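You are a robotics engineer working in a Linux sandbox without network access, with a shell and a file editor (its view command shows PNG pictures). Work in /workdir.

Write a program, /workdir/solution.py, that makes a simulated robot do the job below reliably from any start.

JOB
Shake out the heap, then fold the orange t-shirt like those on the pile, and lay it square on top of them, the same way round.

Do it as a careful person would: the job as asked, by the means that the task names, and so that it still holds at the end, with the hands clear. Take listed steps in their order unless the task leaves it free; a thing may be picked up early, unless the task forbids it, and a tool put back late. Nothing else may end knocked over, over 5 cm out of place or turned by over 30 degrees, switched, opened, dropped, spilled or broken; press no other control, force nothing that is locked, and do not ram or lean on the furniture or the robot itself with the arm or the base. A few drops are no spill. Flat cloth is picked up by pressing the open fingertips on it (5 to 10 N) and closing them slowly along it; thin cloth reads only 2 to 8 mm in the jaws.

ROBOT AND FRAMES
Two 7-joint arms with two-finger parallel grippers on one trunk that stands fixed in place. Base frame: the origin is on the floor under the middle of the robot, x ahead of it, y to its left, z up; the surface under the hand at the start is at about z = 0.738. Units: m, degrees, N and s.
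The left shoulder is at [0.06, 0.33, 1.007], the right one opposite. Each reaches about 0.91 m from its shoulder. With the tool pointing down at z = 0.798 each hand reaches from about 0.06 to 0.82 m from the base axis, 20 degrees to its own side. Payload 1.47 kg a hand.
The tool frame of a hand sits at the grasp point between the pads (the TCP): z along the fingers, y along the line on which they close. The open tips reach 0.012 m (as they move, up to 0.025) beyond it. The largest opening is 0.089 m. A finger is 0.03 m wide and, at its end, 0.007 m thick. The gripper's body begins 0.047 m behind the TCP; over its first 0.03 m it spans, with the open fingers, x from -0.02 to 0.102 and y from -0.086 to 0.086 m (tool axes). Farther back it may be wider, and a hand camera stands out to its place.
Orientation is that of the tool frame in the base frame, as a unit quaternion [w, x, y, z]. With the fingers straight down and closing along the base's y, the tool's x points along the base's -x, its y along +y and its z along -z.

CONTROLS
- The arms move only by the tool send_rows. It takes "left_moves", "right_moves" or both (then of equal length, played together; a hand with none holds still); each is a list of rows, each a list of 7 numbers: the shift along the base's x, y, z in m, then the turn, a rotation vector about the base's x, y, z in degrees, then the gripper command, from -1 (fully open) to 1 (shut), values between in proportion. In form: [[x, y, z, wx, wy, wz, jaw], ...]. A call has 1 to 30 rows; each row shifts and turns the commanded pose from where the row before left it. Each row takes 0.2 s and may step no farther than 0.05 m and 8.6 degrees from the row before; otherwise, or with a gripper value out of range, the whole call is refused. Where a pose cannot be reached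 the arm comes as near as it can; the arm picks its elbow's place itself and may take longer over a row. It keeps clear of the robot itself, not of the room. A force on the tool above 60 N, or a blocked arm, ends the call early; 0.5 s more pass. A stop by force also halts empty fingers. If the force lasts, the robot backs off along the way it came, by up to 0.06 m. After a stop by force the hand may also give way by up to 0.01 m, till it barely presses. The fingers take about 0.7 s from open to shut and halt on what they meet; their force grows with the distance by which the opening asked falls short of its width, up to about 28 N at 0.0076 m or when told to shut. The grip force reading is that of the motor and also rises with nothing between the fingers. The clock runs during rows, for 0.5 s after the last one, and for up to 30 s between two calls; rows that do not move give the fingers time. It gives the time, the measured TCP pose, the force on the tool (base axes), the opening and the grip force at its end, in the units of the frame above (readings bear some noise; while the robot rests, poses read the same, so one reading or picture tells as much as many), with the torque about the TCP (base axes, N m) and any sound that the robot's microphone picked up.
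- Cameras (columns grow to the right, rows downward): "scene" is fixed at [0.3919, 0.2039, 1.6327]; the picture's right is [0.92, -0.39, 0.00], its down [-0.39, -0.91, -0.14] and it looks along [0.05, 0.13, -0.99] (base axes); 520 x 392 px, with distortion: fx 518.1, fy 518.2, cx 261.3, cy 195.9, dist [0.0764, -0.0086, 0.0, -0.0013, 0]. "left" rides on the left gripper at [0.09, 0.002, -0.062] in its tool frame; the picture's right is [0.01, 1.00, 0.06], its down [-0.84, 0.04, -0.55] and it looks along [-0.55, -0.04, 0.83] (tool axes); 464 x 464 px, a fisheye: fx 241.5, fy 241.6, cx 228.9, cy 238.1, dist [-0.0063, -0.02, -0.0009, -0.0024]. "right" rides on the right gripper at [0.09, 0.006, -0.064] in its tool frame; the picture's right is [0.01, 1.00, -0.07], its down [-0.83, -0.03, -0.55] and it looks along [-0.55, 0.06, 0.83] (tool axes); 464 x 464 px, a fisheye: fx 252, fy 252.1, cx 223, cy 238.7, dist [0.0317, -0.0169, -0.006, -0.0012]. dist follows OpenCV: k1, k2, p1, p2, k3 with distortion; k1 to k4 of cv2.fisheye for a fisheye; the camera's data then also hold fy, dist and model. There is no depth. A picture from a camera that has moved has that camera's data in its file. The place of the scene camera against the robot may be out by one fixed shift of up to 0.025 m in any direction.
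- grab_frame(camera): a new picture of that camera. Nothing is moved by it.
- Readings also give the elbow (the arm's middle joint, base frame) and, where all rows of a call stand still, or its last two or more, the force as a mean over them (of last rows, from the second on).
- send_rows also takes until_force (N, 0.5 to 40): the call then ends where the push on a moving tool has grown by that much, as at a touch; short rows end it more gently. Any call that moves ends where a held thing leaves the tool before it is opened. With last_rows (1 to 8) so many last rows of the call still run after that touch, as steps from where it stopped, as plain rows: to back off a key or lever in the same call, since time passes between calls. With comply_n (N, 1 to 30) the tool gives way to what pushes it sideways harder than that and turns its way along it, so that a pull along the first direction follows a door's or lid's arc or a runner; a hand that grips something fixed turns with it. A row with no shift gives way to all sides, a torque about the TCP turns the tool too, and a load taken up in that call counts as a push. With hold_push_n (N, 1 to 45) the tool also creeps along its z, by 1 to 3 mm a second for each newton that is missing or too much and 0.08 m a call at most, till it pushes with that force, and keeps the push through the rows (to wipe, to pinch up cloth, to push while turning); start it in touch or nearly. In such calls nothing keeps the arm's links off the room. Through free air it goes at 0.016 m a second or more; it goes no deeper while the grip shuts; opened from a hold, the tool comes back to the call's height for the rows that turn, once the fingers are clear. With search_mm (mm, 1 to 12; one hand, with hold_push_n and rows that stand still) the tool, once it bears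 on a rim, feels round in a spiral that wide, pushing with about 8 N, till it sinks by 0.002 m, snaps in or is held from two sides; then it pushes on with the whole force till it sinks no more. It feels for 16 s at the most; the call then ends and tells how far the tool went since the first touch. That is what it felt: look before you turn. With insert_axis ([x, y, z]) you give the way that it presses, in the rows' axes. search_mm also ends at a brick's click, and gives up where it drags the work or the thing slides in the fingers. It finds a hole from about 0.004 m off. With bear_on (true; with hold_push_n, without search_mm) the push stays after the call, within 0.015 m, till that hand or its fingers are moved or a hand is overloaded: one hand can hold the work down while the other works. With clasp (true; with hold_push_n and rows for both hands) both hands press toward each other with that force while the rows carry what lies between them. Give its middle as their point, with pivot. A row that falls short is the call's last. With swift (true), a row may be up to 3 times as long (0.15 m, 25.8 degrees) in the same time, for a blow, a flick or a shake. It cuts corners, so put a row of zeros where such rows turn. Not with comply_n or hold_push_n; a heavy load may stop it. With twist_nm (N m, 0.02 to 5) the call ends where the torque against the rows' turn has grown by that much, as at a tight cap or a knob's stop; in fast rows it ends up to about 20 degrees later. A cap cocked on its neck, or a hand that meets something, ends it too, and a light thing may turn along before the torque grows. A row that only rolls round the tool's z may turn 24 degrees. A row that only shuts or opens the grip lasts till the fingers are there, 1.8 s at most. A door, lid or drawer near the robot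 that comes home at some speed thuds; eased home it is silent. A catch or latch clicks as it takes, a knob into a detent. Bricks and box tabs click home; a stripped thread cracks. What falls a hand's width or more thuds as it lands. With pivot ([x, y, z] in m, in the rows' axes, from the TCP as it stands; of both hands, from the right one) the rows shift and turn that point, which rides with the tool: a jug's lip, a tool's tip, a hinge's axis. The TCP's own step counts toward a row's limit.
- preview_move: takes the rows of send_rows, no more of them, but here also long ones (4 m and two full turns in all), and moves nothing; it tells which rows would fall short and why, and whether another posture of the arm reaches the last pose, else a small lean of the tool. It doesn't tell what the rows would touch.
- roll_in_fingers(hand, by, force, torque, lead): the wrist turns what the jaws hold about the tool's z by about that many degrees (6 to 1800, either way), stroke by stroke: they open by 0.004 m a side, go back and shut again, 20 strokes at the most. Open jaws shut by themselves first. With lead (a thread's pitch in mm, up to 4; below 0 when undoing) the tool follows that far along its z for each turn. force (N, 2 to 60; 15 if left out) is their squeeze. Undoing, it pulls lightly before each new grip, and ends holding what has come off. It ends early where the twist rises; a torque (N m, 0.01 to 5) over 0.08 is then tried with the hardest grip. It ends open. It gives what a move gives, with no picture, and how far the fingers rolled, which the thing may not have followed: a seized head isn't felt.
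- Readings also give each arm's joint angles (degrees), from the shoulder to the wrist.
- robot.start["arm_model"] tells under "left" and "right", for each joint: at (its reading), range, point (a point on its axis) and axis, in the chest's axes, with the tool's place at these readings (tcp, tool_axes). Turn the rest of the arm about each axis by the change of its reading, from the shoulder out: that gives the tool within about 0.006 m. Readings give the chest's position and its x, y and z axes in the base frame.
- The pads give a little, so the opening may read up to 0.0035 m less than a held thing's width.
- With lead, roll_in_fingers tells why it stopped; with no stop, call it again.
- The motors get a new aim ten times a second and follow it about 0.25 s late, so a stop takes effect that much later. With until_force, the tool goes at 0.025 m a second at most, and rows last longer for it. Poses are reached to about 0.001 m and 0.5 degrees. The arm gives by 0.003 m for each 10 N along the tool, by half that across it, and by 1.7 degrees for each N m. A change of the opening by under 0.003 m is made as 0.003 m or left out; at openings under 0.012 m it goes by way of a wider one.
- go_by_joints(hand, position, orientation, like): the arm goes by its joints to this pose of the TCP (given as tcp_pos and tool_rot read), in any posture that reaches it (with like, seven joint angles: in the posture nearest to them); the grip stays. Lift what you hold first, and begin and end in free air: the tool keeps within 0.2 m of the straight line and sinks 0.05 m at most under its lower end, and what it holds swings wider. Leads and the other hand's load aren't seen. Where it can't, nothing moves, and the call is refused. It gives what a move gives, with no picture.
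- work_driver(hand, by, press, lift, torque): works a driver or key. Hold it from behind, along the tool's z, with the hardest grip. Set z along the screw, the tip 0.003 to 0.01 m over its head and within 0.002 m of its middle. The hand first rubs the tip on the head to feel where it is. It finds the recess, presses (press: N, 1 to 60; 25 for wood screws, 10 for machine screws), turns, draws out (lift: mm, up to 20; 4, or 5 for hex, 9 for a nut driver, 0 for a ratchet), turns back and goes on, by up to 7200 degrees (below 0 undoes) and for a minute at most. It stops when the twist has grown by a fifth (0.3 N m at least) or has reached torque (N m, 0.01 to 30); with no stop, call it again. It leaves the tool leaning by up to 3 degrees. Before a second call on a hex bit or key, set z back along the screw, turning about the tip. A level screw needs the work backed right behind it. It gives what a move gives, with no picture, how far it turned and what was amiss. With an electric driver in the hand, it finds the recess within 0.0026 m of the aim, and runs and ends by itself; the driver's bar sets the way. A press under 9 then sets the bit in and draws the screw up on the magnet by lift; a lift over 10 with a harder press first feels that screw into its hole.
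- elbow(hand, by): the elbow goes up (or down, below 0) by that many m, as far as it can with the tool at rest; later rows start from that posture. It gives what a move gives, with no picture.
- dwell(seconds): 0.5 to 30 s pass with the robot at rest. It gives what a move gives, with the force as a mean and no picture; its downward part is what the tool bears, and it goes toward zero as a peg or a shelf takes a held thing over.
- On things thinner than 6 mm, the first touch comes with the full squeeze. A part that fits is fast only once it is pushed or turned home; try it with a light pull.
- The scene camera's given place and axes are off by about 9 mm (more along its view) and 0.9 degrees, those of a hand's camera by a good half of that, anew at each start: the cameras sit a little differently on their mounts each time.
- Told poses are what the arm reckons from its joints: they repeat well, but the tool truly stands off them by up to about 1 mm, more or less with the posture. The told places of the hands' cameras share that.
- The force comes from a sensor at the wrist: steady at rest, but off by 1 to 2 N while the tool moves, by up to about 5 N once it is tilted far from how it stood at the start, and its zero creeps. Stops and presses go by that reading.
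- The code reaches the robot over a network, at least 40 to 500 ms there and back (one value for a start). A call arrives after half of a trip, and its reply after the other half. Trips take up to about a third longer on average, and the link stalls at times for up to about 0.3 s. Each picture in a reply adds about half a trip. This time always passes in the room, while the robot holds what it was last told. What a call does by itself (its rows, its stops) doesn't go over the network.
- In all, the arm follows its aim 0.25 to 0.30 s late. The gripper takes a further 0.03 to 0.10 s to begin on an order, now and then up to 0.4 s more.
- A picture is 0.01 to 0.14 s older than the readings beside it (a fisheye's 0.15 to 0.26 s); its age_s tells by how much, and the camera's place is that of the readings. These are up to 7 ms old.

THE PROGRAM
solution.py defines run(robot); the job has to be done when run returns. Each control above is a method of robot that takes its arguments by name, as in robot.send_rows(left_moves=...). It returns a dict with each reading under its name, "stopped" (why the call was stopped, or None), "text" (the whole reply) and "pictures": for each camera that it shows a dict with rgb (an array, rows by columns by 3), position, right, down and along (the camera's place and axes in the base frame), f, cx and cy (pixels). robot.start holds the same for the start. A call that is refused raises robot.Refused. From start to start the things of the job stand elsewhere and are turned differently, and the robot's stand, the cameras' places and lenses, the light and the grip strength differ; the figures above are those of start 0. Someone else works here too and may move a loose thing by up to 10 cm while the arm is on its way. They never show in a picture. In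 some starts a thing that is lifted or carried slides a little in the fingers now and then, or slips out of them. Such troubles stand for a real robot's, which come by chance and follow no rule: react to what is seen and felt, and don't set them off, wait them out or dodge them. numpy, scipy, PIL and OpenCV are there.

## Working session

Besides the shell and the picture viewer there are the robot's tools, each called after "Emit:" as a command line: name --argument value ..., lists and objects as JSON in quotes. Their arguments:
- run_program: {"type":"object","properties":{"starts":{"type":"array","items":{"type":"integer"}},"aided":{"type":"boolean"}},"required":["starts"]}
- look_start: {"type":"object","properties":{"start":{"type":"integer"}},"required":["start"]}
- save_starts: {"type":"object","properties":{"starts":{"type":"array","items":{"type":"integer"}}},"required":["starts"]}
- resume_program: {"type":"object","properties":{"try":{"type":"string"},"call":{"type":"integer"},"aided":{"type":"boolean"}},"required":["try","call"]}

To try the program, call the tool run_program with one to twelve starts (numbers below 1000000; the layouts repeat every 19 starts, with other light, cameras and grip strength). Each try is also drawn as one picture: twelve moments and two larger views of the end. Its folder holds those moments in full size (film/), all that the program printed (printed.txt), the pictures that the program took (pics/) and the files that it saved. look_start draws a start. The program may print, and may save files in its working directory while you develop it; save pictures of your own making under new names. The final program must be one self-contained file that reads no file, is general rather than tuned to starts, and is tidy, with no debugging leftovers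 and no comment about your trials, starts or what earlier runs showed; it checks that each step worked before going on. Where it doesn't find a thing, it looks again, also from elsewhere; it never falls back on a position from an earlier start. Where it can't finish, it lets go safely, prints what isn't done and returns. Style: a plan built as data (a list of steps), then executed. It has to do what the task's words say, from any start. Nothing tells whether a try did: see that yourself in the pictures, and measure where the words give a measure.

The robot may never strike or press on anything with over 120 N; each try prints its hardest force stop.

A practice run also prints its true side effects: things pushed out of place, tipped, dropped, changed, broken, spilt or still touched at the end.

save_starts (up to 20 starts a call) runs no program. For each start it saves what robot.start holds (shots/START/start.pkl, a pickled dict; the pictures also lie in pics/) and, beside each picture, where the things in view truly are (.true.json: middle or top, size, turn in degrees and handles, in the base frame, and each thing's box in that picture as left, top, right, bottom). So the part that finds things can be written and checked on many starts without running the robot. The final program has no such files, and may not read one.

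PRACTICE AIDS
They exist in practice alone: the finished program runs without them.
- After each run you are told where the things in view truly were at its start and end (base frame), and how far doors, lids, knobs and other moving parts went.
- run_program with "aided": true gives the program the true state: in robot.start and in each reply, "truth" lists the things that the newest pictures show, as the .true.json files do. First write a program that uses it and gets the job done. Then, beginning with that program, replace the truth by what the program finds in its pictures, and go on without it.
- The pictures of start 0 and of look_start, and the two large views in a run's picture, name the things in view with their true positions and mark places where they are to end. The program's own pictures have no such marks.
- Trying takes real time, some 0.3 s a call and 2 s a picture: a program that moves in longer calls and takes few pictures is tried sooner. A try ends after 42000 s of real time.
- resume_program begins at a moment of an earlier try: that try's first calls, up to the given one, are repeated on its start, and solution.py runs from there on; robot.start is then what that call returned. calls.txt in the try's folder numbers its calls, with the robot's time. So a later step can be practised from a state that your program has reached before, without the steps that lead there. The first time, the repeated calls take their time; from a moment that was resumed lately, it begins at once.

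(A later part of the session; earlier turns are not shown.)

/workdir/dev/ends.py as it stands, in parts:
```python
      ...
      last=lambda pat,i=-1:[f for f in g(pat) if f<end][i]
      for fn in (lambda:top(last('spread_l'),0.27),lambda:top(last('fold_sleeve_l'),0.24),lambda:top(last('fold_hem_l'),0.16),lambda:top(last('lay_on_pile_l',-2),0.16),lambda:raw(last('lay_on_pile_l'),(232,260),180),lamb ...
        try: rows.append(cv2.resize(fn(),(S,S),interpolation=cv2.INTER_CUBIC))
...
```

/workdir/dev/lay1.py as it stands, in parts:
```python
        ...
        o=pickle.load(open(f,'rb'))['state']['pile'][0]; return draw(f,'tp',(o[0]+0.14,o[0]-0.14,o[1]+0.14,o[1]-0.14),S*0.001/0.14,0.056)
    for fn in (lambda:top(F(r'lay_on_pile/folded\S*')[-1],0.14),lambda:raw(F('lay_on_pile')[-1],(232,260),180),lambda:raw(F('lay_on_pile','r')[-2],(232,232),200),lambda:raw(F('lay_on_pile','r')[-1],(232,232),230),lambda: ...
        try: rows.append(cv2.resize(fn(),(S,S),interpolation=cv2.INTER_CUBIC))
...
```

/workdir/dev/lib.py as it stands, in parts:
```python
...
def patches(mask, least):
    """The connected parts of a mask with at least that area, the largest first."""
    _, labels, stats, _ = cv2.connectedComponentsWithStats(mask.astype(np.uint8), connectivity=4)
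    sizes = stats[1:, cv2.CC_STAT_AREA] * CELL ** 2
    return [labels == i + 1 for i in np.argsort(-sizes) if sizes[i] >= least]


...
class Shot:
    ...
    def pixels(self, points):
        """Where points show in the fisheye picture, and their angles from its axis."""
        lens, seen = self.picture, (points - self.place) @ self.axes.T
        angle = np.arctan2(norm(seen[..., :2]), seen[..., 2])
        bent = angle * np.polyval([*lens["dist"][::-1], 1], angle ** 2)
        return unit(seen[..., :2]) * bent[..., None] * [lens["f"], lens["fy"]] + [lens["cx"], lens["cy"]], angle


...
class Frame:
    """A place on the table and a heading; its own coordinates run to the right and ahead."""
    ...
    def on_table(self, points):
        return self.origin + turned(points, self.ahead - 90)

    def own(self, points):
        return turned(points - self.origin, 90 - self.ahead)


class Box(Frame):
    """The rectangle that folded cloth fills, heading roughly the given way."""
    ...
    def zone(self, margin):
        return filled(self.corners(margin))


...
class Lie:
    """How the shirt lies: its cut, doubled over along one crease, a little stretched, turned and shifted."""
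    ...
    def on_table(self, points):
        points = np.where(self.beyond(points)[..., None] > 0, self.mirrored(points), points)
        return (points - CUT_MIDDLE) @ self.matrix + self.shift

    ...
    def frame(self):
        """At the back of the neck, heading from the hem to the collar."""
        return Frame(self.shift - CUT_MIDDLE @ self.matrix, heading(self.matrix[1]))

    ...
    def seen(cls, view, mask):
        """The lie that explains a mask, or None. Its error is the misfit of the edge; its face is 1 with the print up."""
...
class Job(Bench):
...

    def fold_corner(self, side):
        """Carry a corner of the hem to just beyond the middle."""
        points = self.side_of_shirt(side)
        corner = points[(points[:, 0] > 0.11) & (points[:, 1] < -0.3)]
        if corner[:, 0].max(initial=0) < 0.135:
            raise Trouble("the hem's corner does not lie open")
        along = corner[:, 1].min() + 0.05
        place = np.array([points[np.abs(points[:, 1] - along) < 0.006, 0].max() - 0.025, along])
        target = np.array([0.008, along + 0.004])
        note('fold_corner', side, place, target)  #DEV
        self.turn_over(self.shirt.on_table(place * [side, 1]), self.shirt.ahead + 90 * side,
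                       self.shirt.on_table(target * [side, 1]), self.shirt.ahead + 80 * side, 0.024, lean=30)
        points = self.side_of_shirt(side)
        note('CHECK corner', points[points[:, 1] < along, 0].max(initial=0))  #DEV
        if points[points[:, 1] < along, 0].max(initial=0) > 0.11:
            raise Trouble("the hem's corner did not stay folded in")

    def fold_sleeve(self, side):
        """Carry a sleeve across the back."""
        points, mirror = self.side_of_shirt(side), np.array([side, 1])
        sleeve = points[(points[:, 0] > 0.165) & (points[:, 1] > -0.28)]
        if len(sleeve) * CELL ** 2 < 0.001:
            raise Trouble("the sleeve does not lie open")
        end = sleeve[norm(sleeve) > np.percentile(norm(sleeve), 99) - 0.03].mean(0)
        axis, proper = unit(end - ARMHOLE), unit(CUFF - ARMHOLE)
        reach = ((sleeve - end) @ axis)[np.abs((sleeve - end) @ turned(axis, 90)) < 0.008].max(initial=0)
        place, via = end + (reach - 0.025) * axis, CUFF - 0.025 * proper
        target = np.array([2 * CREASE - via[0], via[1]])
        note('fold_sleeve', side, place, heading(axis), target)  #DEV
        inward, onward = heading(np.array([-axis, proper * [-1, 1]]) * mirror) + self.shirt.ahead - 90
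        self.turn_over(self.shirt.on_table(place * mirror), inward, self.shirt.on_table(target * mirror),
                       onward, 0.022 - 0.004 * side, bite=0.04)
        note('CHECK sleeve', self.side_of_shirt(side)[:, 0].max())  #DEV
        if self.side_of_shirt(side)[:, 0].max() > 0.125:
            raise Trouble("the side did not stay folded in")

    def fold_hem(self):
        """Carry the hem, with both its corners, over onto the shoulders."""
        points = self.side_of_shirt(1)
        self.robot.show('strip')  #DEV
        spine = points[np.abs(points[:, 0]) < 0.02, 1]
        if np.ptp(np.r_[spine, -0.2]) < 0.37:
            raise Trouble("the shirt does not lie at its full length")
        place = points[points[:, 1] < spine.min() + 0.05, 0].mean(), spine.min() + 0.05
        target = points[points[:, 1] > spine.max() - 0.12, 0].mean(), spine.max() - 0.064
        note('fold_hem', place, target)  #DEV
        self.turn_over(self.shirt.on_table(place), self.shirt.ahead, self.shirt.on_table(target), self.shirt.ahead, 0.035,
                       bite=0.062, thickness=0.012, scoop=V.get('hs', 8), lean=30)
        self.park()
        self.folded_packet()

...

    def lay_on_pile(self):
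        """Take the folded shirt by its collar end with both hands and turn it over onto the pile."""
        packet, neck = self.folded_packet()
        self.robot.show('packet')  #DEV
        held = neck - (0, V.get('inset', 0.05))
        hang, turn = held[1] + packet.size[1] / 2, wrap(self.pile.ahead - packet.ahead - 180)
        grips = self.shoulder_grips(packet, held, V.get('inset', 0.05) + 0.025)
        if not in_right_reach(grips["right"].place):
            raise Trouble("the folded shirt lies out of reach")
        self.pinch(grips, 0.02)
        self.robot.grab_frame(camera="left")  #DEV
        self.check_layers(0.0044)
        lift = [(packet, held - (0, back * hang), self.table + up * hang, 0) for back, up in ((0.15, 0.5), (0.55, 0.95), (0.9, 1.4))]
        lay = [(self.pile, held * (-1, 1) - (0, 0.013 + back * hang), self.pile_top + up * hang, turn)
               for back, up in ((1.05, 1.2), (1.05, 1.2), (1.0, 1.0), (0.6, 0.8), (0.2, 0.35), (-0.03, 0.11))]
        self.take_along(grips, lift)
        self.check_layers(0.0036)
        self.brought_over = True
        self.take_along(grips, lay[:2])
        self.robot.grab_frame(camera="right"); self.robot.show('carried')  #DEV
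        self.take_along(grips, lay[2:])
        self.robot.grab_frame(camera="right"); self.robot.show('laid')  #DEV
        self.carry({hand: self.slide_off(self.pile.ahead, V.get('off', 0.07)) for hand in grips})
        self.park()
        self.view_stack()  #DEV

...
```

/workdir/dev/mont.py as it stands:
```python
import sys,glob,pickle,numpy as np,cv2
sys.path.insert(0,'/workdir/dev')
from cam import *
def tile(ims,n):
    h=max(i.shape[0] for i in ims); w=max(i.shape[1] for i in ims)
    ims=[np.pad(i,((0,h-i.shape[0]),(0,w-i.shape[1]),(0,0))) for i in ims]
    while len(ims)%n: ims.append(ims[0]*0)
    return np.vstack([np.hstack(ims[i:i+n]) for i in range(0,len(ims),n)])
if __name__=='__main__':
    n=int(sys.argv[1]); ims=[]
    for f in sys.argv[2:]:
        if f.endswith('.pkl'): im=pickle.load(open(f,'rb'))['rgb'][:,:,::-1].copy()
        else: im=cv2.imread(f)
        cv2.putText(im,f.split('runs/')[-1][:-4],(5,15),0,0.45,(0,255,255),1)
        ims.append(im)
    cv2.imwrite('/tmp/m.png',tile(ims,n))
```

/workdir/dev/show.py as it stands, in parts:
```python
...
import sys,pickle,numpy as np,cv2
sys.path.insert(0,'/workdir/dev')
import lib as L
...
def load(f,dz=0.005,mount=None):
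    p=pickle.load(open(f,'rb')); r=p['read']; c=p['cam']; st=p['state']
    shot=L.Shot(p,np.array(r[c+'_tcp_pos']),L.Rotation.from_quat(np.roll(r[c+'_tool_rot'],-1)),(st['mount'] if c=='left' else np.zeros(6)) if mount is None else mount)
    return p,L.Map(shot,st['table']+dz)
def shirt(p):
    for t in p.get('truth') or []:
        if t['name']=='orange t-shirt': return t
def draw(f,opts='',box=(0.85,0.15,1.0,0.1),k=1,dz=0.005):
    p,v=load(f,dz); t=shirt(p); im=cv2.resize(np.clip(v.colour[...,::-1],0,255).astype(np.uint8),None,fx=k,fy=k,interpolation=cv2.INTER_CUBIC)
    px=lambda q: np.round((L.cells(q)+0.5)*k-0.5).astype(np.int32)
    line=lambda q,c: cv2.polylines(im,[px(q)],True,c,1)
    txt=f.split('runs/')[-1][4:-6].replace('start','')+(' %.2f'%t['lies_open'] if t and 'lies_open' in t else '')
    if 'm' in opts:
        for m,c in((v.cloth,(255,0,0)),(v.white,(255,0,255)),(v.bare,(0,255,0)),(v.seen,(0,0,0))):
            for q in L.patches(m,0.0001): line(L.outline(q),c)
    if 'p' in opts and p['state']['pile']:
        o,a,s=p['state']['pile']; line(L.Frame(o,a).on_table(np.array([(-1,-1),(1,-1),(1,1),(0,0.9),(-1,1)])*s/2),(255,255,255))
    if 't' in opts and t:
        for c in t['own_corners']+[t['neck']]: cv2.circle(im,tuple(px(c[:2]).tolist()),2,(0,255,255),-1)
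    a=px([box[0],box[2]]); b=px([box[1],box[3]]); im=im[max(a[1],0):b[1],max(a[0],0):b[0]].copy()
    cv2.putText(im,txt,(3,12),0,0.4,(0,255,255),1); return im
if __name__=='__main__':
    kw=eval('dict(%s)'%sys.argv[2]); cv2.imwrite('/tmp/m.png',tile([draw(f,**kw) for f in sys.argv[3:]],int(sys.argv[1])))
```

Emit:
run_program --starts '[78,79,80,81,82,83,84,85,87,93,96,110]' --aided true

```text
start 78: the program ran to its end; ended at 824 s after 474 calls; force stops 0; side effects: none; picture: runs/018_start78/film.png
truly, at the start (base frame, m): orange t-shirt middle [0.425, 0.317, 0.777], its own corners (two of the hem, then the upper outer ends) [[0.488, 0.31, 0.751], [0.462, 0.292, 0.751], [0.425, 0.234, 0.751], [0.423, 0.4, 0.751]], the middle of its top edge [0.373, 0.266, 0.764], 22% lying open; folded orange t-shirt middle [0.44, 0.075, 0.779]; folded orange t-shirt middle [0.442, 0.083, 0.759]
truly, at the end (base frame, m): orange t-shirt middle [0.426, 0.081, 0.795], its own corners (two of the hem, then the upper outer ends) [[0.514, 0.108, 0.794], [0.468, 0.066, 0.792], [0.415, 0.12, 0.804], [0.468, 0.056, 0.801]], the middle of its top edge [0.518, 0.118, 0.798], 23% lying open
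The shirt lies folded on the pile.
The shirt lies folded on the pile.

start 79: the program ran to its end; ended at 1123 s after 635 calls; force stops 1, the hardest at 65 N; side effects: none; picture: runs/018_start79/film.png
truly, at the start (base frame, m): orange t-shirt middle [0.424, 0.315, 0.768], its own corners (two of the hem, then the upper outer ends) [[0.399, 0.257, 0.734], [0.407, 0.298, 0.734], [0.48, 0.309, 0.734], [0.466, 0.228, 0.734]], the middle of its top edge [0.431, 0.382, 0.734], 19% lying open; folded orange t-shirt middle [0.409, 0.03, 0.762]; folded orange t-shirt middle [0.414, 0.036, 0.743]
truly, at the end (base frame, m): orange t-shirt middle [0.407, 0.032, 0.775], its own corners (two of the hem, then the upper outer ends) [[0.51, 0.029, 0.79], [0.478, 0.045, 0.784], [0.414, 0.087, 0.772], [0.412, -0.014, 0.784]], the middle of its top edge [0.499, 0.039, 0.79], 24% lying open
The shirt lies folded on the pile.

start 80: the program ran to its end; ended at 1289 s after 615 calls; force stops 0; side effects: none; picture: runs/018_start80/film.png
truly, at the start (base frame, m): orange t-shirt middle [0.437, 0.426, 0.769], its own corners (two of the hem, then the upper outer ends) [[0.447, 0.373, 0.74], [0.42, 0.418, 0.74], [0.44, 0.478, 0.739], [0.518, 0.372, 0.739]], the middle of its top edge [0.443, 0.486, 0.764], 19% lying open; folded orange t-shirt middle [0.418, 0.063, 0.768]; folded orange t-shirt middle [0.422, 0.07, 0.748]
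truly, at the end (base frame, m): orange t-shirt middle [0.41, 0.066, 0.781], its own corners (two of the hem, then the upper outer ends) [[0.51, 0.095, 0.795], [0.449, 0.067, 0.775], [0.42, 0.108, 0.775], [0.423, 0.03, 0.792]], the middle of its top edge [0.497, 0.092, 0.795], 25% lying open
The shirt lies folded on the pile.

start 81: the program ran to its end; ended at 1122 s after 532 calls; force stops 0; side effects: none; picture: runs/018_start81/film.png
truly, at the start (base frame, m): orange t-shirt middle [0.474, 0.322, 0.775], its own corners (two of the hem, then the upper outer ends) [[0.482, 0.288, 0.741], [0.505, 0.311, 0.741], [0.534, 0.381, 0.74], [0.551, 0.248, 0.744]], the middle of its top edge [0.456, 0.385, 0.745], 17% lying open; folded orange t-shirt middle [0.401, -0.004, 0.769]; folded orange t-shirt middle [0.406, 0.003, 0.749]
truly, at the end (base frame, m): orange t-shirt middle [0.471, 0.394, 0.744], its own corners (two of the hem, then the upper outer ends) [[0.663, 0.549, 0.74], [0.689, 0.258, 0.741], [0.383, 0.215, 0.74], [0.386, 0.577, 0.742]], the middle of its top edge [0.285, 0.382, 0.742], 88% lying open; folded orange t-shirt middle [0.407, 0.003, 0.746]; folded orange t-shirt middle [0.402, -0.004, 0.761]
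EXC TimeUp()

start 82: the program ran to its end; ended at 1203 s after 582 calls; force stops 0; side effects: none; picture: runs/018_start82/film.png
truly, at the start (base frame, m): orange t-shirt middle [0.537, 0.315, 0.775], its own corners (two of the hem, then the upper outer ends) [[0.586, 0.234, 0.744], [0.558, 0.271, 0.744], [0.558, 0.392, 0.743], [0.588, 0.269, 0.773]], the middle of its top edge [0.53, 0.364, 0.759], 17% lying open; folded orange t-shirt middle [0.588, 0.031, 0.772]; folded orange t-shirt middle [0.588, 0.039, 0.752]
truly, at the end (base frame, m): orange t-shirt middle [0.581, 0.032, 0.785], its own corners (two of the hem, then the upper outer ends) [[0.663, 0.078, 0.786], [0.65, 0.083, 0.79], [0.572, 0.081, 0.78], [0.619, -0.002, 0.791]], the middle of its top edge [0.656, 0.097, 0.789], 25% lying open
The shirt lies folded on the pile.
The shirt lies folded on the pile.

start 83: the program ran to its end; ended at 872 s after 461 calls; force stops 0; side effects: none; picture: runs/018_start83/film.png
truly, at the start (base frame, m): orange t-shirt middle [0.449, 0.378, 0.774], its own corners (two of the hem, then the upper outer ends) [[0.528, 0.385, 0.743], [0.456, 0.374, 0.743], [0.397, 0.475, 0.743], [0.505, 0.303, 0.743]], the middle of its top edge [0.365, 0.398, 0.747], 20% lying open; folded orange t-shirt middle [0.47, -0.006, 0.772]; folded orange t-shirt middle [0.476, 0.0, 0.752]
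truly, at the end (base frame, m): orange t-shirt middle [0.467, -0.001, 0.784], its own corners (two of the hem, then the upper outer ends) [[0.573, -0.019, 0.796], [0.541, 0.003, 0.788], [0.491, 0.042, 0.784], [0.458, -0.04, 0.795]], the middle of its top edge [0.561, -0.001, 0.795], 23% lying open
The shirt lies folded on the pile.
The shirt lies folded on the pile.

start 84: the program ran to its end; ended at 817 s after 428 calls; force stops 0; side effects: none; picture: runs/018_start84/film.png
truly, at the start (base frame, m): orange t-shirt middle [0.486, 0.363, 0.772], its own corners (two of the hem, then the upper outer ends) [[0.56, 0.378, 0.745], [0.492, 0.387, 0.745], [0.406, 0.407, 0.789], [0.538, 0.294, 0.744]], the middle of its top edge [0.397, 0.407, 0.749], 19% lying open; folded orange t-shirt middle [0.492, 0.043, 0.773]; folded orange t-shirt middle [0.499, 0.047, 0.753]
truly, at the end (base frame, m): orange t-shirt middle [0.49, 0.054, 0.785], its own corners (two of the hem, then the upper outer ends) [[0.593, 0.02, 0.791], [0.56, 0.037, 0.788], [0.51, 0.107, 0.781], [0.467, 0.02, 0.79]], the middle of its top edge [0.59, 0.035, 0.794], 24% lying open
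The shirt lies folded on the pile.
The shirt lies folded on the pile.

start 85: the program ran to its end; ended at 1035 s after 567 calls; force stops 0; side effects: none; picture: runs/018_start85/film.png
truly, at the start (base frame, m): orange t-shirt middle [0.486, 0.336, 0.774], its own corners (two of the hem, then the upper outer ends) [[0.565, 0.334, 0.743], [0.493, 0.331, 0.743], [0.446, 0.439, 0.743], [0.533, 0.255, 0.743]], the middle of its top edge [0.405, 0.366, 0.747], 20% lying open; folded orange t-shirt middle [0.439, 0.03, 0.771]; folded orange t-shirt middle [0.446, 0.034, 0.752]
truly, at the end (base frame, m): orange t-shirt middle [0.386, 0.489, 0.748], its own corners (two of the hem, then the upper outer ends) [[0.32, 0.764, 0.747], [0.471, 0.534, 0.747], [0.318, 0.252, 0.743], [0.573, 0.604, 0.743]], the middle of its top edge [0.49, 0.354, 0.744], 58% lying open; folded orange t-shirt middle [0.443, 0.028, 0.764]; folded orange t-shirt middle [0.447, 0.034, 0.749]
EXC TimeUp()

start 87: the program ran to its end; ended at 1022 s after 500 calls; force stops 0; side effects: none; picture: runs/018_start87/film.png
truly, at the start (base frame, m): orange t-shirt middle [0.446, 0.392, 0.782], its own corners (two of the hem, then the upper outer ends) [[0.507, 0.387, 0.751], [0.458, 0.381, 0.751], [0.395, 0.421, 0.75], [0.504, 0.309, 0.75]], the middle of its top edge [0.397, 0.373, 0.751], 18% lying open; folded orange t-shirt middle [0.504, 0.153, 0.779]; folded orange t-shirt middle [0.509, 0.159, 0.759]
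truly, at the end (base frame, m): orange t-shirt middle [0.501, 0.156, 0.79], its own corners (two of the hem, then the upper outer ends) [[0.598, 0.175, 0.793], [0.586, 0.143, 0.795], [0.532, 0.204, 0.789], [0.51, 0.112, 0.792]], the middle of its top edge [0.601, 0.161, 0.798], 26% lying open
The shirt lies folded on the pile.
The shirt lies folded on the pile.

start 93: the program ran to its end; ended at 1114 s after 639 calls; force stops 0; side effects: none; picture: runs/018_start93/film.png
truly, at the start (base frame, m): orange t-shirt middle [0.458, 0.369, 0.769], its own corners (two of the hem, then the upper outer ends) [[0.526, 0.393, 0.74], [0.465, 0.396, 0.761], [0.397, 0.442, 0.739], [0.541, 0.306, 0.739]], the middle of its top edge [0.394, 0.385, 0.742], 18% lying open; folded orange t-shirt middle [0.501, 0.125, 0.767]; folded orange t-shirt middle [0.507, 0.131, 0.748]
truly, at the end (base frame, m): orange t-shirt middle [0.413, 0.409, 0.755], its own corners (two of the hem, then the upper outer ends) [[0.374, 0.621, 0.749], [0.402, 0.564, 0.74], [0.467, 0.425, 0.739], [0.404, 0.301, 0.743]], the middle of its top edge [0.487, 0.329, 0.757], 31% lying open
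EXC TimeUp()

start 96: the program ran to its end; ended at 1172 s after 675 calls; force stops 0; side effects: none; picture: runs/018_start96/film.png
truly, at the start (base frame, m): orange t-shirt middle [0.48, 0.391, 0.784], its own corners (two of the hem, then the upper outer ends) [[0.473, 0.347, 0.751], [0.453, 0.398, 0.751], [0.471, 0.507, 0.75], [0.537, 0.351, 0.75]], the middle of its top edge [0.481, 0.421, 0.806], 19% lying open; folded orange t-shirt middle [0.44, 0.143, 0.779]; folded orange t-shirt middle [0.445, 0.149, 0.759]
truly, at the end (base frame, m): orange t-shirt middle [0.432, 0.144, 0.791], its own corners (two of the hem, then the upper outer ends) [[0.524, 0.144, 0.792], [0.512, 0.149, 0.794], [0.439, 0.186, 0.79], [0.451, 0.116, 0.79]], the middle of its top edge [0.532, 0.149, 0.797], 25% lying open
The shirt lies folded on the pile.
The shirt lies folded on the pile.

start 110: the program ran to its end; ended at 1196 s after 682 calls; force stops 0; side effects: none; picture: runs/018_start110/film.png
truly, at the start (base frame, m): orange t-shirt middle [0.455, 0.41, 0.783], its own corners (two of the hem, then the upper outer ends) [[0.46, 0.34, 0.751], [0.467, 0.38, 0.751], [0.39, 0.461, 0.751], [0.563, 0.403, 0.751]], the middle of its top edge [0.421, 0.462, 0.766], 20% lying open; folded orange t-shirt middle [0.417, 0.168, 0.779]; folded orange t-shirt middle [0.424, 0.172, 0.76]
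truly, at the end (base frame, m): orange t-shirt middle [0.42, 0.171, 0.79], its own corners (two of the hem, then the upper outer ends) [[0.514, 0.144, 0.796], [0.496, 0.133, 0.794], [0.455, 0.215, 0.791], [0.43, 0.123, 0.795]], the middle of its top edge [0.514, 0.147, 0.799], 25% lying open
The shirt lies folded on the pile.
The shirt lies folded on the pile.
```

```bash
cd /workdir; cat dev/acts.sh; bash dev/acts.sh 018 | cut -c1-420; python3 dev/t_fin.py 018 | grep check_stack
```

```text
for d in $(ls -d /workdir/runs/$1_start* | sort -V); do echo ${d##*start} $(grep -E '^(ACT|TROUBLE)' $d/log.txt | sed 's/ACT //; s/TROUBLE \(.*\) : \(.*\)/[\1: \2]/; s/TROUBLE the fingers closed on nothing/miss/; s/TROUBLE the cloth slipped from the fingers/slip/' | tr '\n' ' '); done
78 R R R R B B C R B C R R R TROUBLE an arm was stopped on its way R B B R B C [lay the shirt on the pile: a hand does not hold all the layers]
79 R R R R R B R B C C S [lay the shirt on the pile: a hand does not hold all the layers] [lay the shirt on the pile: the folded shirt is not of the pile's size and shape] [lay the shirt on the pile: the folded shirt is not of the pile's size and shape] R R B C S S [see that it lies neatly on the pile: the shirt stands out over the pile] R R B R B slip R R B R B C S
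80 R R B B C [see that it lies neatly on the pile: the shirt's front does not lie in the middle on top] R R B R B L B L R B B C S S [lay the shirt on the pile: a hand does not hold all the layers] [lay the shirt on the pile: a hand does not hold all the layers] [lay the shirt on the pile: the collar does not lie open in the middle] R R L B C
81 R B L B C [see that it lies neatly on the pile: the shirt's front does not lie in the middle on top] R R B R B C S S [see that it lies neatly on the pile: the shirt's front does not lie in the middle on top] R R R R R B L R B R B C
82 R B R B B L B R B C S S C R R B L B R B R B L B B C R B C S
83 R B C S S C S R R B R R R B C R B C S [lay the shirt on the pile: a hand does not hold all the layers]
84 R B L B R B C S S C R R B R B C S
85 R B C S S C TROUBLE an arm was stopped on its way C TROUBLE an arm was stopped on its way [see that it lies neatly on the pile: the shirt's front does not lie in the middle on top] R R R B B C R B C S C S [see that it lies neatly on the pile: the shirt stands out over the pile] R B L B C R B
87 R R B R B L B R B C S R R B R B L B R B C S S
93 R R R B R B C S [see that it lies neatly on the pile: the shirt stands out over the pile] R B R B C S [see that it lies neatly on the pile: the shirt stands out over the pile] [have the shirt on the table: the cloth slipped from the fingers] R R B R B C S [see that it lies neatly on the pile: the shirt stands out over the pile]
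96 R R B R B C S S C C C C [fold the hem up to the shoulders: the collar does not lie open in the middle] [fold the hem up to the shoulders: the shirt does not lie at its full length] [fold the hem up to the shoulders: the shirt does not lie at its full length] R B B C R R B R B C C C S S C C
110 R B C R B C S R B R B C C S [see that it lies neatly on the pile: the shirt stands out over the pile] R R B R B B L B R B C S
78 240 check_stack off [-3 18] -4.7 size [158 202] h 67 neck [-11 103] | pile [ 4 -7] 1.8 [187 204] 38 | seen [-5  9  8 -6] print 61 [ -6 -46]
78 471 check_stack off [-13   9] 5.2 size [179 168] h 80 neck [-8 94] | pile [11 -3] 1.2 [164 226] 37 | seen [ 2  0 12 -3] print 65 [  0 -27]
79 386 check_stack off [ 4 19] -1.6 size [150 206] h 67 neck [ -2 100] | pile [ 4 -8] 0.2 [188 203] 35 | seen [-2 19 -4 -9] print 65 [  1 -45]
79 632 check_stack off [-1 23] -1.2 size [160 194] h 69 neck [ -7 101] | pile [  3 -12] -0.9 [185 200] 34 | seen [ 1 14  3 -3] print 65 [  1 -41]
80 188 check_stack off [-2 12] -7.4 size [160 196] h 74 neck [ -7 105] | pile [ 4 -9] 0.3 [185 202] 38 | seen [ 0 10 13 -3] print 64 [-19 -39]
80 612 check_stack off [ 0 16] -6.7 size [172 193] h 77 neck [-12  96] | pile [  3 -11] -0.2 [185 202] 38 | seen [ 2 12 12 -3] print 66 [-10 -36]
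81 187 check_stack off [-4  6] 0.1 size [156 201] h 68 neck [-7 81] | pile [ 4 -7] 1.9 [189 204] 39 | seen [ 6  0 -1 -5] print 44 [  8 -45]
81 386 check_stack off [-7 16] 2.7 size [163 195] h 73 neck [-16  86] | pile [ 4 -9] 1.5 [186 202] 38 | seen [-4  0  7 -1] print 45 [  0 -49]
82 273 check_stack off [-1  9] -1.5 size [162 192] h 70 neck [  5 100] | pile [ 4 -7] 1.3 [187 203] 39 | seen [ 2  6  1 -6] print 66 [  8 -41]
82 579 check_stack off [-8 15] -2.9 size [166 190] h 75 neck [ -8 108] | pile [  4 -11] 0.6 [184 201] 38 | seen [-2  4  9 -4] print 67 [ -5 -37]
83 198 check_stack off [-6 14] 9.6 size [162 195] h 69 neck [ -3 101] | pile [ 4 -7] -7.5 [186 219] 37 | seen [-5  3  3 -6] print 69 [-12 -44]
83 458 check_stack off [-12  10] 12.0 size [170 175] h 69 neck [-13  96] | pile [10 -3] -7.3 [160 225] 37 | seen [-4  5  3 -4] print 70 [ -6 -43]
84 237 check_stack off [ 7 28] 10.0 size [159 209] h 67 neck [  3 111] | pile [ 3 -8] -5.4 [186 217] 36 | seen [-3 14 -4 -7] print 62 [  3 -29]
84 425 check_stack off [-9 14] 11.4 size [162 207] h 70 neck [-17 108] | pile [  4 -10] -6.3 [184 217] 36 | seen [-4  4 11 -4] print 63 [ -9 -34]
85 209 check_stack off [-5 17] 4.1 size [160 182] h 67 neck [18 91] | pile [ 5 -6] -4.9 [186 218] 37 | seen [ 0  2  9 -7] print 63 [ -4 -17]
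85 463 check_stack off [10 -1] 39.4 size [180 213] h 76 neck [26 37] | pile [ 6 -9] -5.6 [185 215] 38 | seen [33 -1 -3 44] print 19 [ 53 -54]
87 252 check_stack off [-7  1] 3.6 size [180 204] h 61 neck [-9 99] | pile [ 5 -7] -5.3 [184 218] 40 | seen [-3 -1 11  7] print 67 [ -5 -51]
87 497 check_stack off [ 0 15] 3.5 size [173 196] h 63 neck [-12 109] | pile [  4 -10] -7.0 [184 217] 40 | seen [ 1 11  9 -3] print 66 [ -6 -36]
93 218 check_stack off [-3 22] -4.4 size [169 193] h 67 neck [ -3 117] | pile [ 3 -8] 0.7 [187 204] 38 | seen [ 1 19  4 -6] print 65 [ -3 -15]
93 407 check_stack off [-1 21] -4.7 size [169 198] h 71 neck [ 2 99] | pile [ 4 -9] 0.4 [186 202] 37 | seen [-5 18 13 -3] print 68 [ -6 -38]
93 620 check_stack off [ 4 11] -5.1 size [184 206] h 70 neck [ -8 105] | pile [  4 -10] 1.8 [184 201] 38 | seen [26  5 -3  7] print 71 [  7 -35]
96 402 check_stack off [3 1] -1.8 size [160 195] h 69 neck [ 9 93] | pile [ 4 -7] 3.1 [186 203] 38 | seen [13  1  1  1] print 61 [ -2 -43]
96 672 check_stack off [-1 11] 0.1 size [171 197] h 70 neck [ -5 102] | pile [  6 -10] 0.5 [185 201] 37 | seen [0 5 5 2] print 64 [  1 -43]
110 216 check_stack off [-4 19] 10.4 size [171 203] h 63 neck [ -5 119] | pile [ 3 -7] -6.8 [186 219] 39 | seen [ 4 14  7 -6] print 67 [ -7 -23]
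110 423 check_stack off [-14  20] -1.8 size [180 180] h 63 neck [ -9 114] | pile [ 4 -9] -5.9 [185 218] 35 | seen [-4 18 16 -3] print 67 [ -5 -15]
110 679 check_stack off [-9 13] 6.1 size [175 195] h 66 neck [ -6 108] | pile [ 4 -8] -5.9 [185 219] 35 | seen [-2  7 11 -4] print 66 [ -4 -32]
```

```bash
cd /workdir && for n in 78 79 80 81 82 83 84 85 87 93 96 110; do echo "== $n fs=$(( n%3==2 ? 0 : 5 ))"; grep "TROUBLE\|AGAIN" runs/018_start$n/log.txt | uniq -c | cut -c1-120; done
```

```text
== 78 fs=5
      1 AGAIN
      1 TROUBLE an arm was stopped on its way
      1 TROUBLE lay the shirt on the pile : a hand does not hold all the layers
== 79 fs=5
      1 TROUBLE lay the shirt on the pile : a hand does not hold all the layers
      2 TROUBLE lay the shirt on the pile : the folded shirt is not of the pile's size and shape
      1 TROUBLE see that it lies neatly on the pile : the shirt stands out over the pile
      1 TROUBLE the cloth slipped from the fingers
== 80 fs=0
      1 TROUBLE see that it lies neatly on the pile : the shirt's front does not lie in the middle on top
      2 TROUBLE lay the shirt on the pile : a hand does not hold all the layers
      1 TROUBLE lay the shirt on the pile : the collar does not lie open in the middle
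== 81 fs=5
      2 TROUBLE see that it lies neatly on the pile : the shirt's front does not lie in the middle on top
== 82 fs=5
      1 AGAIN
== 83 fs=0
      1 AGAIN
      1 TROUBLE lay the shirt on the pile : a hand does not hold all the layers
== 84 fs=5
      1 AGAIN
== 85 fs=5
      2 TROUBLE an arm was stopped on its way
      1 TROUBLE see that it lies neatly on the pile : the shirt's front does not lie in the middle on top
      1 TROUBLE see that it lies neatly on the pile : the shirt stands out over the pile
== 87 fs=5
      1 AGAIN
== 93 fs=5
      2 TROUBLE see that it lies neatly on the pile : the shirt stands out over the pile
      1 TROUBLE have the shirt on the table : the cloth slipped from the fingers
      1 TROUBLE see that it lies neatly on the pile : the shirt stands out over the pile
== 96 fs=5
      1 TROUBLE fold the hem up to the shoulders : the collar does not lie open in the middle
      2 TROUBLE fold the hem up to the shoulders : the shirt does not lie at its full length
      1 AGAIN
== 110 fs=0
      1 AGAIN
      1 TROUBLE see that it lies neatly on the pile : the shirt stands out over the pile
```

```bash
cd /workdir && cat > dev/rounds.py <<'E'
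"""the rounds of a run: pictures by role"""
import sys,glob,re,numpy as np,cv2
sys.path.insert(0,'/workdir/dev')
from show import *
I=lambda x:np.round(np.array(x)*1000).astype(int).tolist()
def rounds(*runs):
    out=[]
    for run in runs:
      for d in sorted(glob.glob(f'/workdir/runs/{run}_start*'),key=lambda d:int(d.split('start')[1])):
        log=open(d+'/log.txt').read(); cur=None; k=0; last=None
        for c,who in re.findall(r'\[(\d+)\] (\S+) real \d+\n',log):
            f=glob.glob(f'{d}/p{int(c):03d}_*.pkl')[0]; who=who.replace('steps/','').replace('whole_job/',''); w=who.split('/')[0]
            if w=='spread': cur=None; last=f; continue
            if cur is None and w in('fold_corner','fold_hem'): k+=1; cur=dict(name='%s%s'%(d.split('start')[1],'abcdefgh'[k-1]),dir=d,log=log,flat=[last]); out.append(cur)
            if cur is not None: cur.setdefault(w+('_'+f[-5] if who=='lay_on_pile' else '_stack' if who.startswith('lay_on_pile/view') else ''),[]).append(f)
    return out
def get(f,dz=0.005):
    p,v=load(f,dz); B=L.Box.__new__(L.Box); B.origin,B.ahead,B.size=p['state']['pile']; return p,v,L.patches(v.cloth&~B.zone(0.03),0.012)[0]
def flatview(f,F,xs,ys,k,dz=0.01,txt=''):
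    p,v=load(f,dz); t=shirt(p); X,Y=np.meshgrid(np.linspace(*xs,int(abs(xs[1]-xs[0])*1000*k)),np.linspace(*ys,int(abs(ys[1]-ys[0])*1000*k))); P=F.on_table(np.dstack([X,Y]))
    im=cv2.remap(p['rgb'][...,::-1].copy(),v.shot.pixels(np.dstack([P,np.full(X.shape,v.z)]))[0].astype(np.float32),None,cv2.INTER_CUBIC)
    px=lambda q:(int(abs(q[0]-xs[0])*1000*k),int(abs(q[1]-ys[0])*1000*k))
    for j,c in enumerate(t['own_corners']+[t['neck']] if t else []): cv2.circle(im,px(F.own(np.array(c[:2]))),2,[(0,255,255),(255,255,0)][j%2],-1)
    cv2.putText(im,txt+(' %d'%(1000*(t['top_z']-p['state']['table'])) if t else ''),(2,11),0,0.4,(0,255,255),1); return im
def raw(f,S,c=(232,150),r=110): return cv2.resize(pickle.load(open(f,'rb'))['rgb'][c[1]-r:c[1]+r,c[0]-r:c[0]+r,::-1],(S,S),interpolation=cv2.INTER_AREA)
def pileframe(f): return L.Frame(*pickle.load(open(f,'rb'))['state']['pile'][:2])
if __name__=='__main__':
    R=[r for r in rounds(*sys.argv[2].split(',')) if len(sys.argv)<5 or r['name'] in sys.argv[4:]]; k=float(sys.argv[3]); rows=[]
    if sys.argv[1]=='final':
        for r in R:
            if 'check_stack' in r: f=r['check_stack'][0]; a=flatview(f,pileframe(f),(-0.13,0.13),(0.13,-0.13),k,0.056,r['name']); rows+=[a,raw(r['check_stack'][1],len(a))]
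        cv2.imwrite('/tmp/m.png',tile(rows,2*(1000//len(a))))
    if sys.argv[1]=='lay':
        for r in R:
            if 'lay_on_pile_l' not in r: continue
            f=r['lay_on_pile'][0]; p,v,m=get(f); a=flatview(f,L.Box(m,170),(0.13,-0.13),(-0.13,0.13),k,0.01,r['name']); S=len(a); row=[a,raw(r['lay_on_pile_l'][0],S,(232,260),180)]
            if 'check_stack' in r:
                row+=[raw(g,S,(232,232),210) for g in r['lay_on_pile_r'][-2:]]+[flatview(g,pileframe(g),(-0.13,0.13),(0.13,-0.13),k,0.056) for g in(r['lay_on_pile_stack'][-1],r['check_stack'][0])]
            rows+=row+[a*0]*(6-len(row))
        cv2.imwrite('/tmp/m.png',tile(rows,6 if k>0.8 else 12))
    if sys.argv[1]=='fold':
        for r in R:
            if len(r.get('fold_hem',[]))<2: continue
            p,v,m=get(r['flat'][0]); F=L.Lie.seen(v,m).frame()
            fs=[(r['flat'][0],(0.26,-0.26)),(r['fold_sleeve'][2],(0.13,-0.1)),(r['fold_hem'][0],(0.125,-0.125)),(r['fold_hem'][1],(0.125,-0.125))]
            rows.append(np.hstack([flatview(f,F,xs,(-0.43,0.03),k,txt=r['name']*(i==0)) for i,(f,xs) in enumerate(fs)]))
        cv2.imwrite('/tmp/m.png',tile(rows,2100//rows[0].shape[1]))
E
python3 dev/rounds.py final 018 0.76
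```

```text
(no output)
```

View /tmp/m.png

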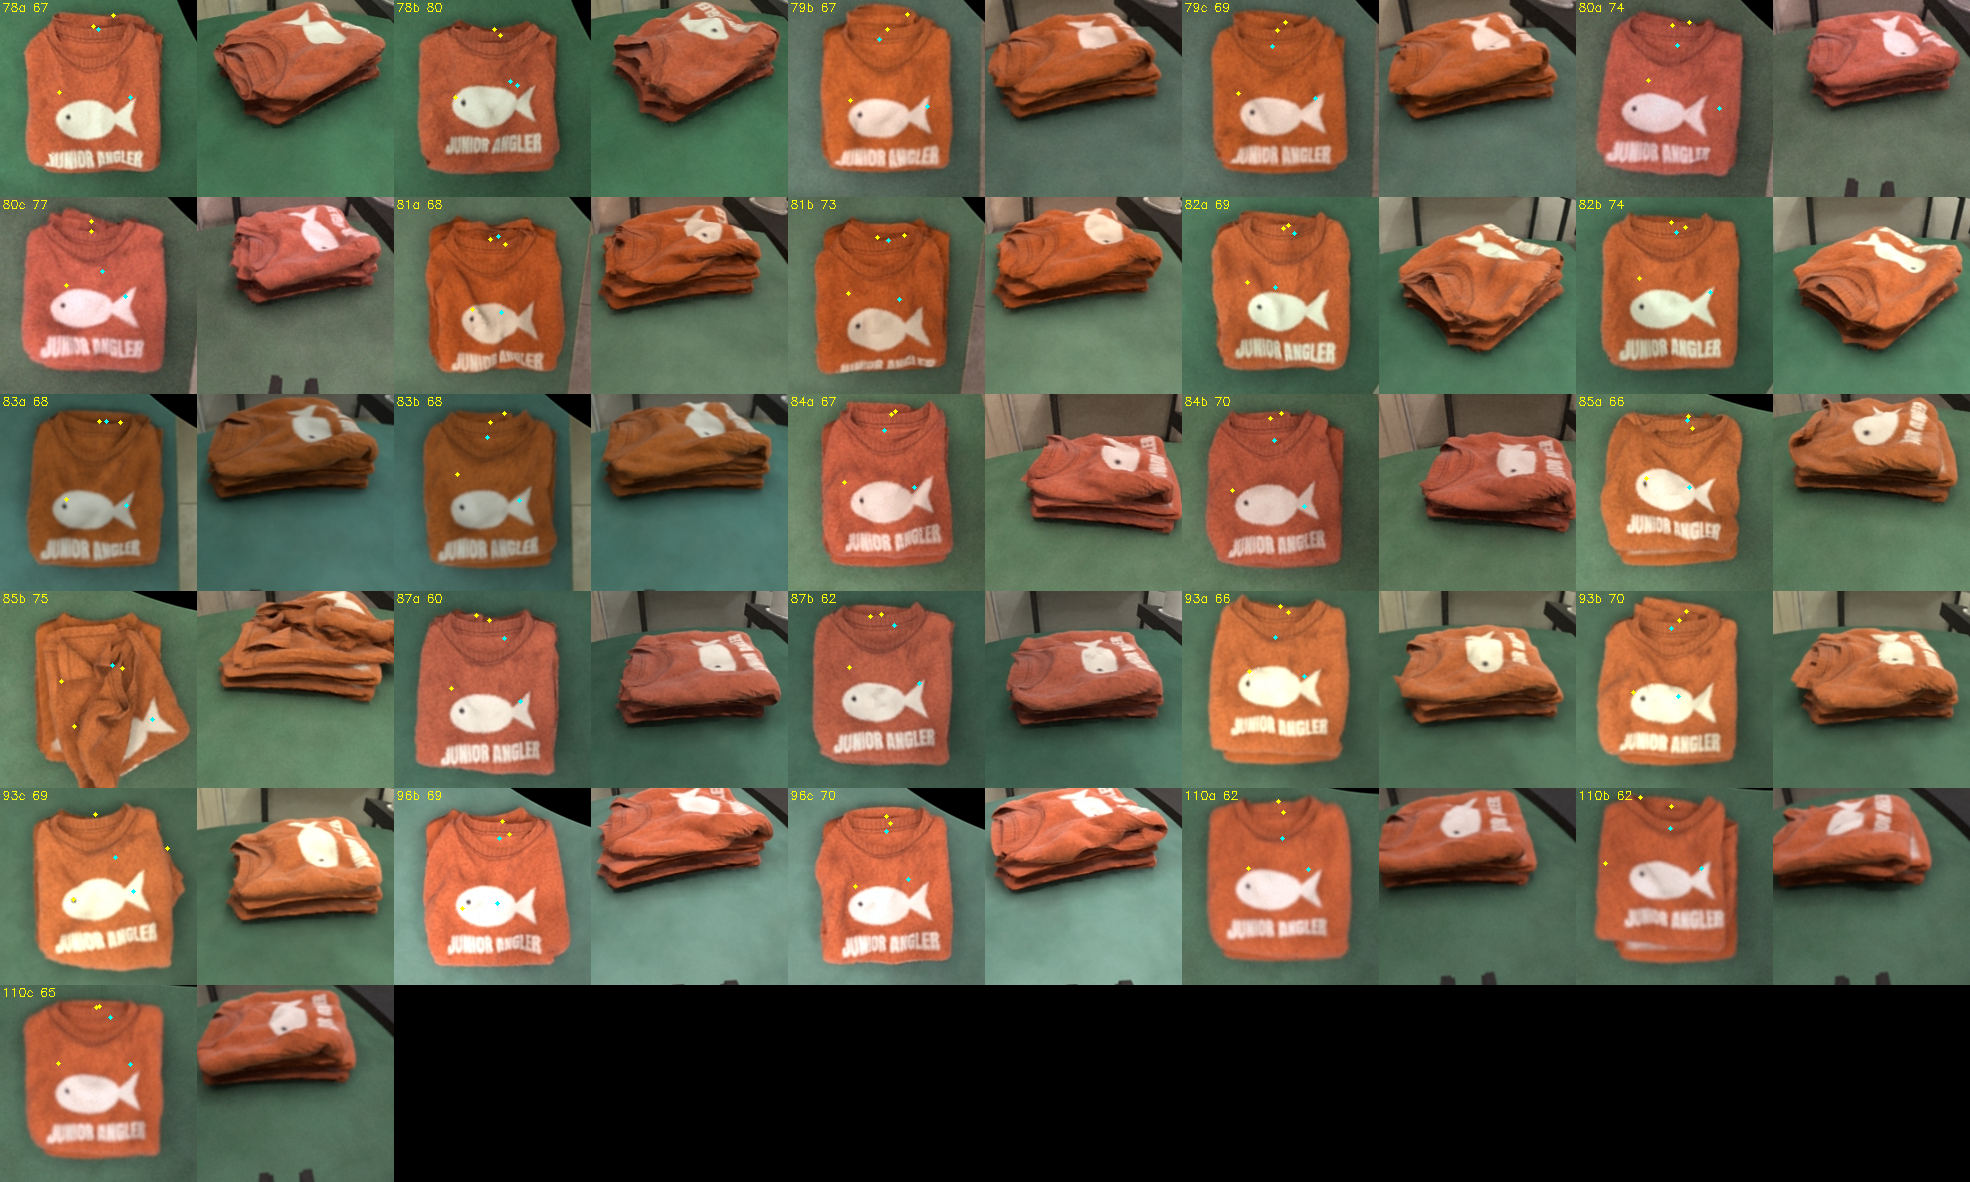

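```bash
cd /workdir && python3 dev/rounds.py fold 018 0.41
```

```text
(no output)
```

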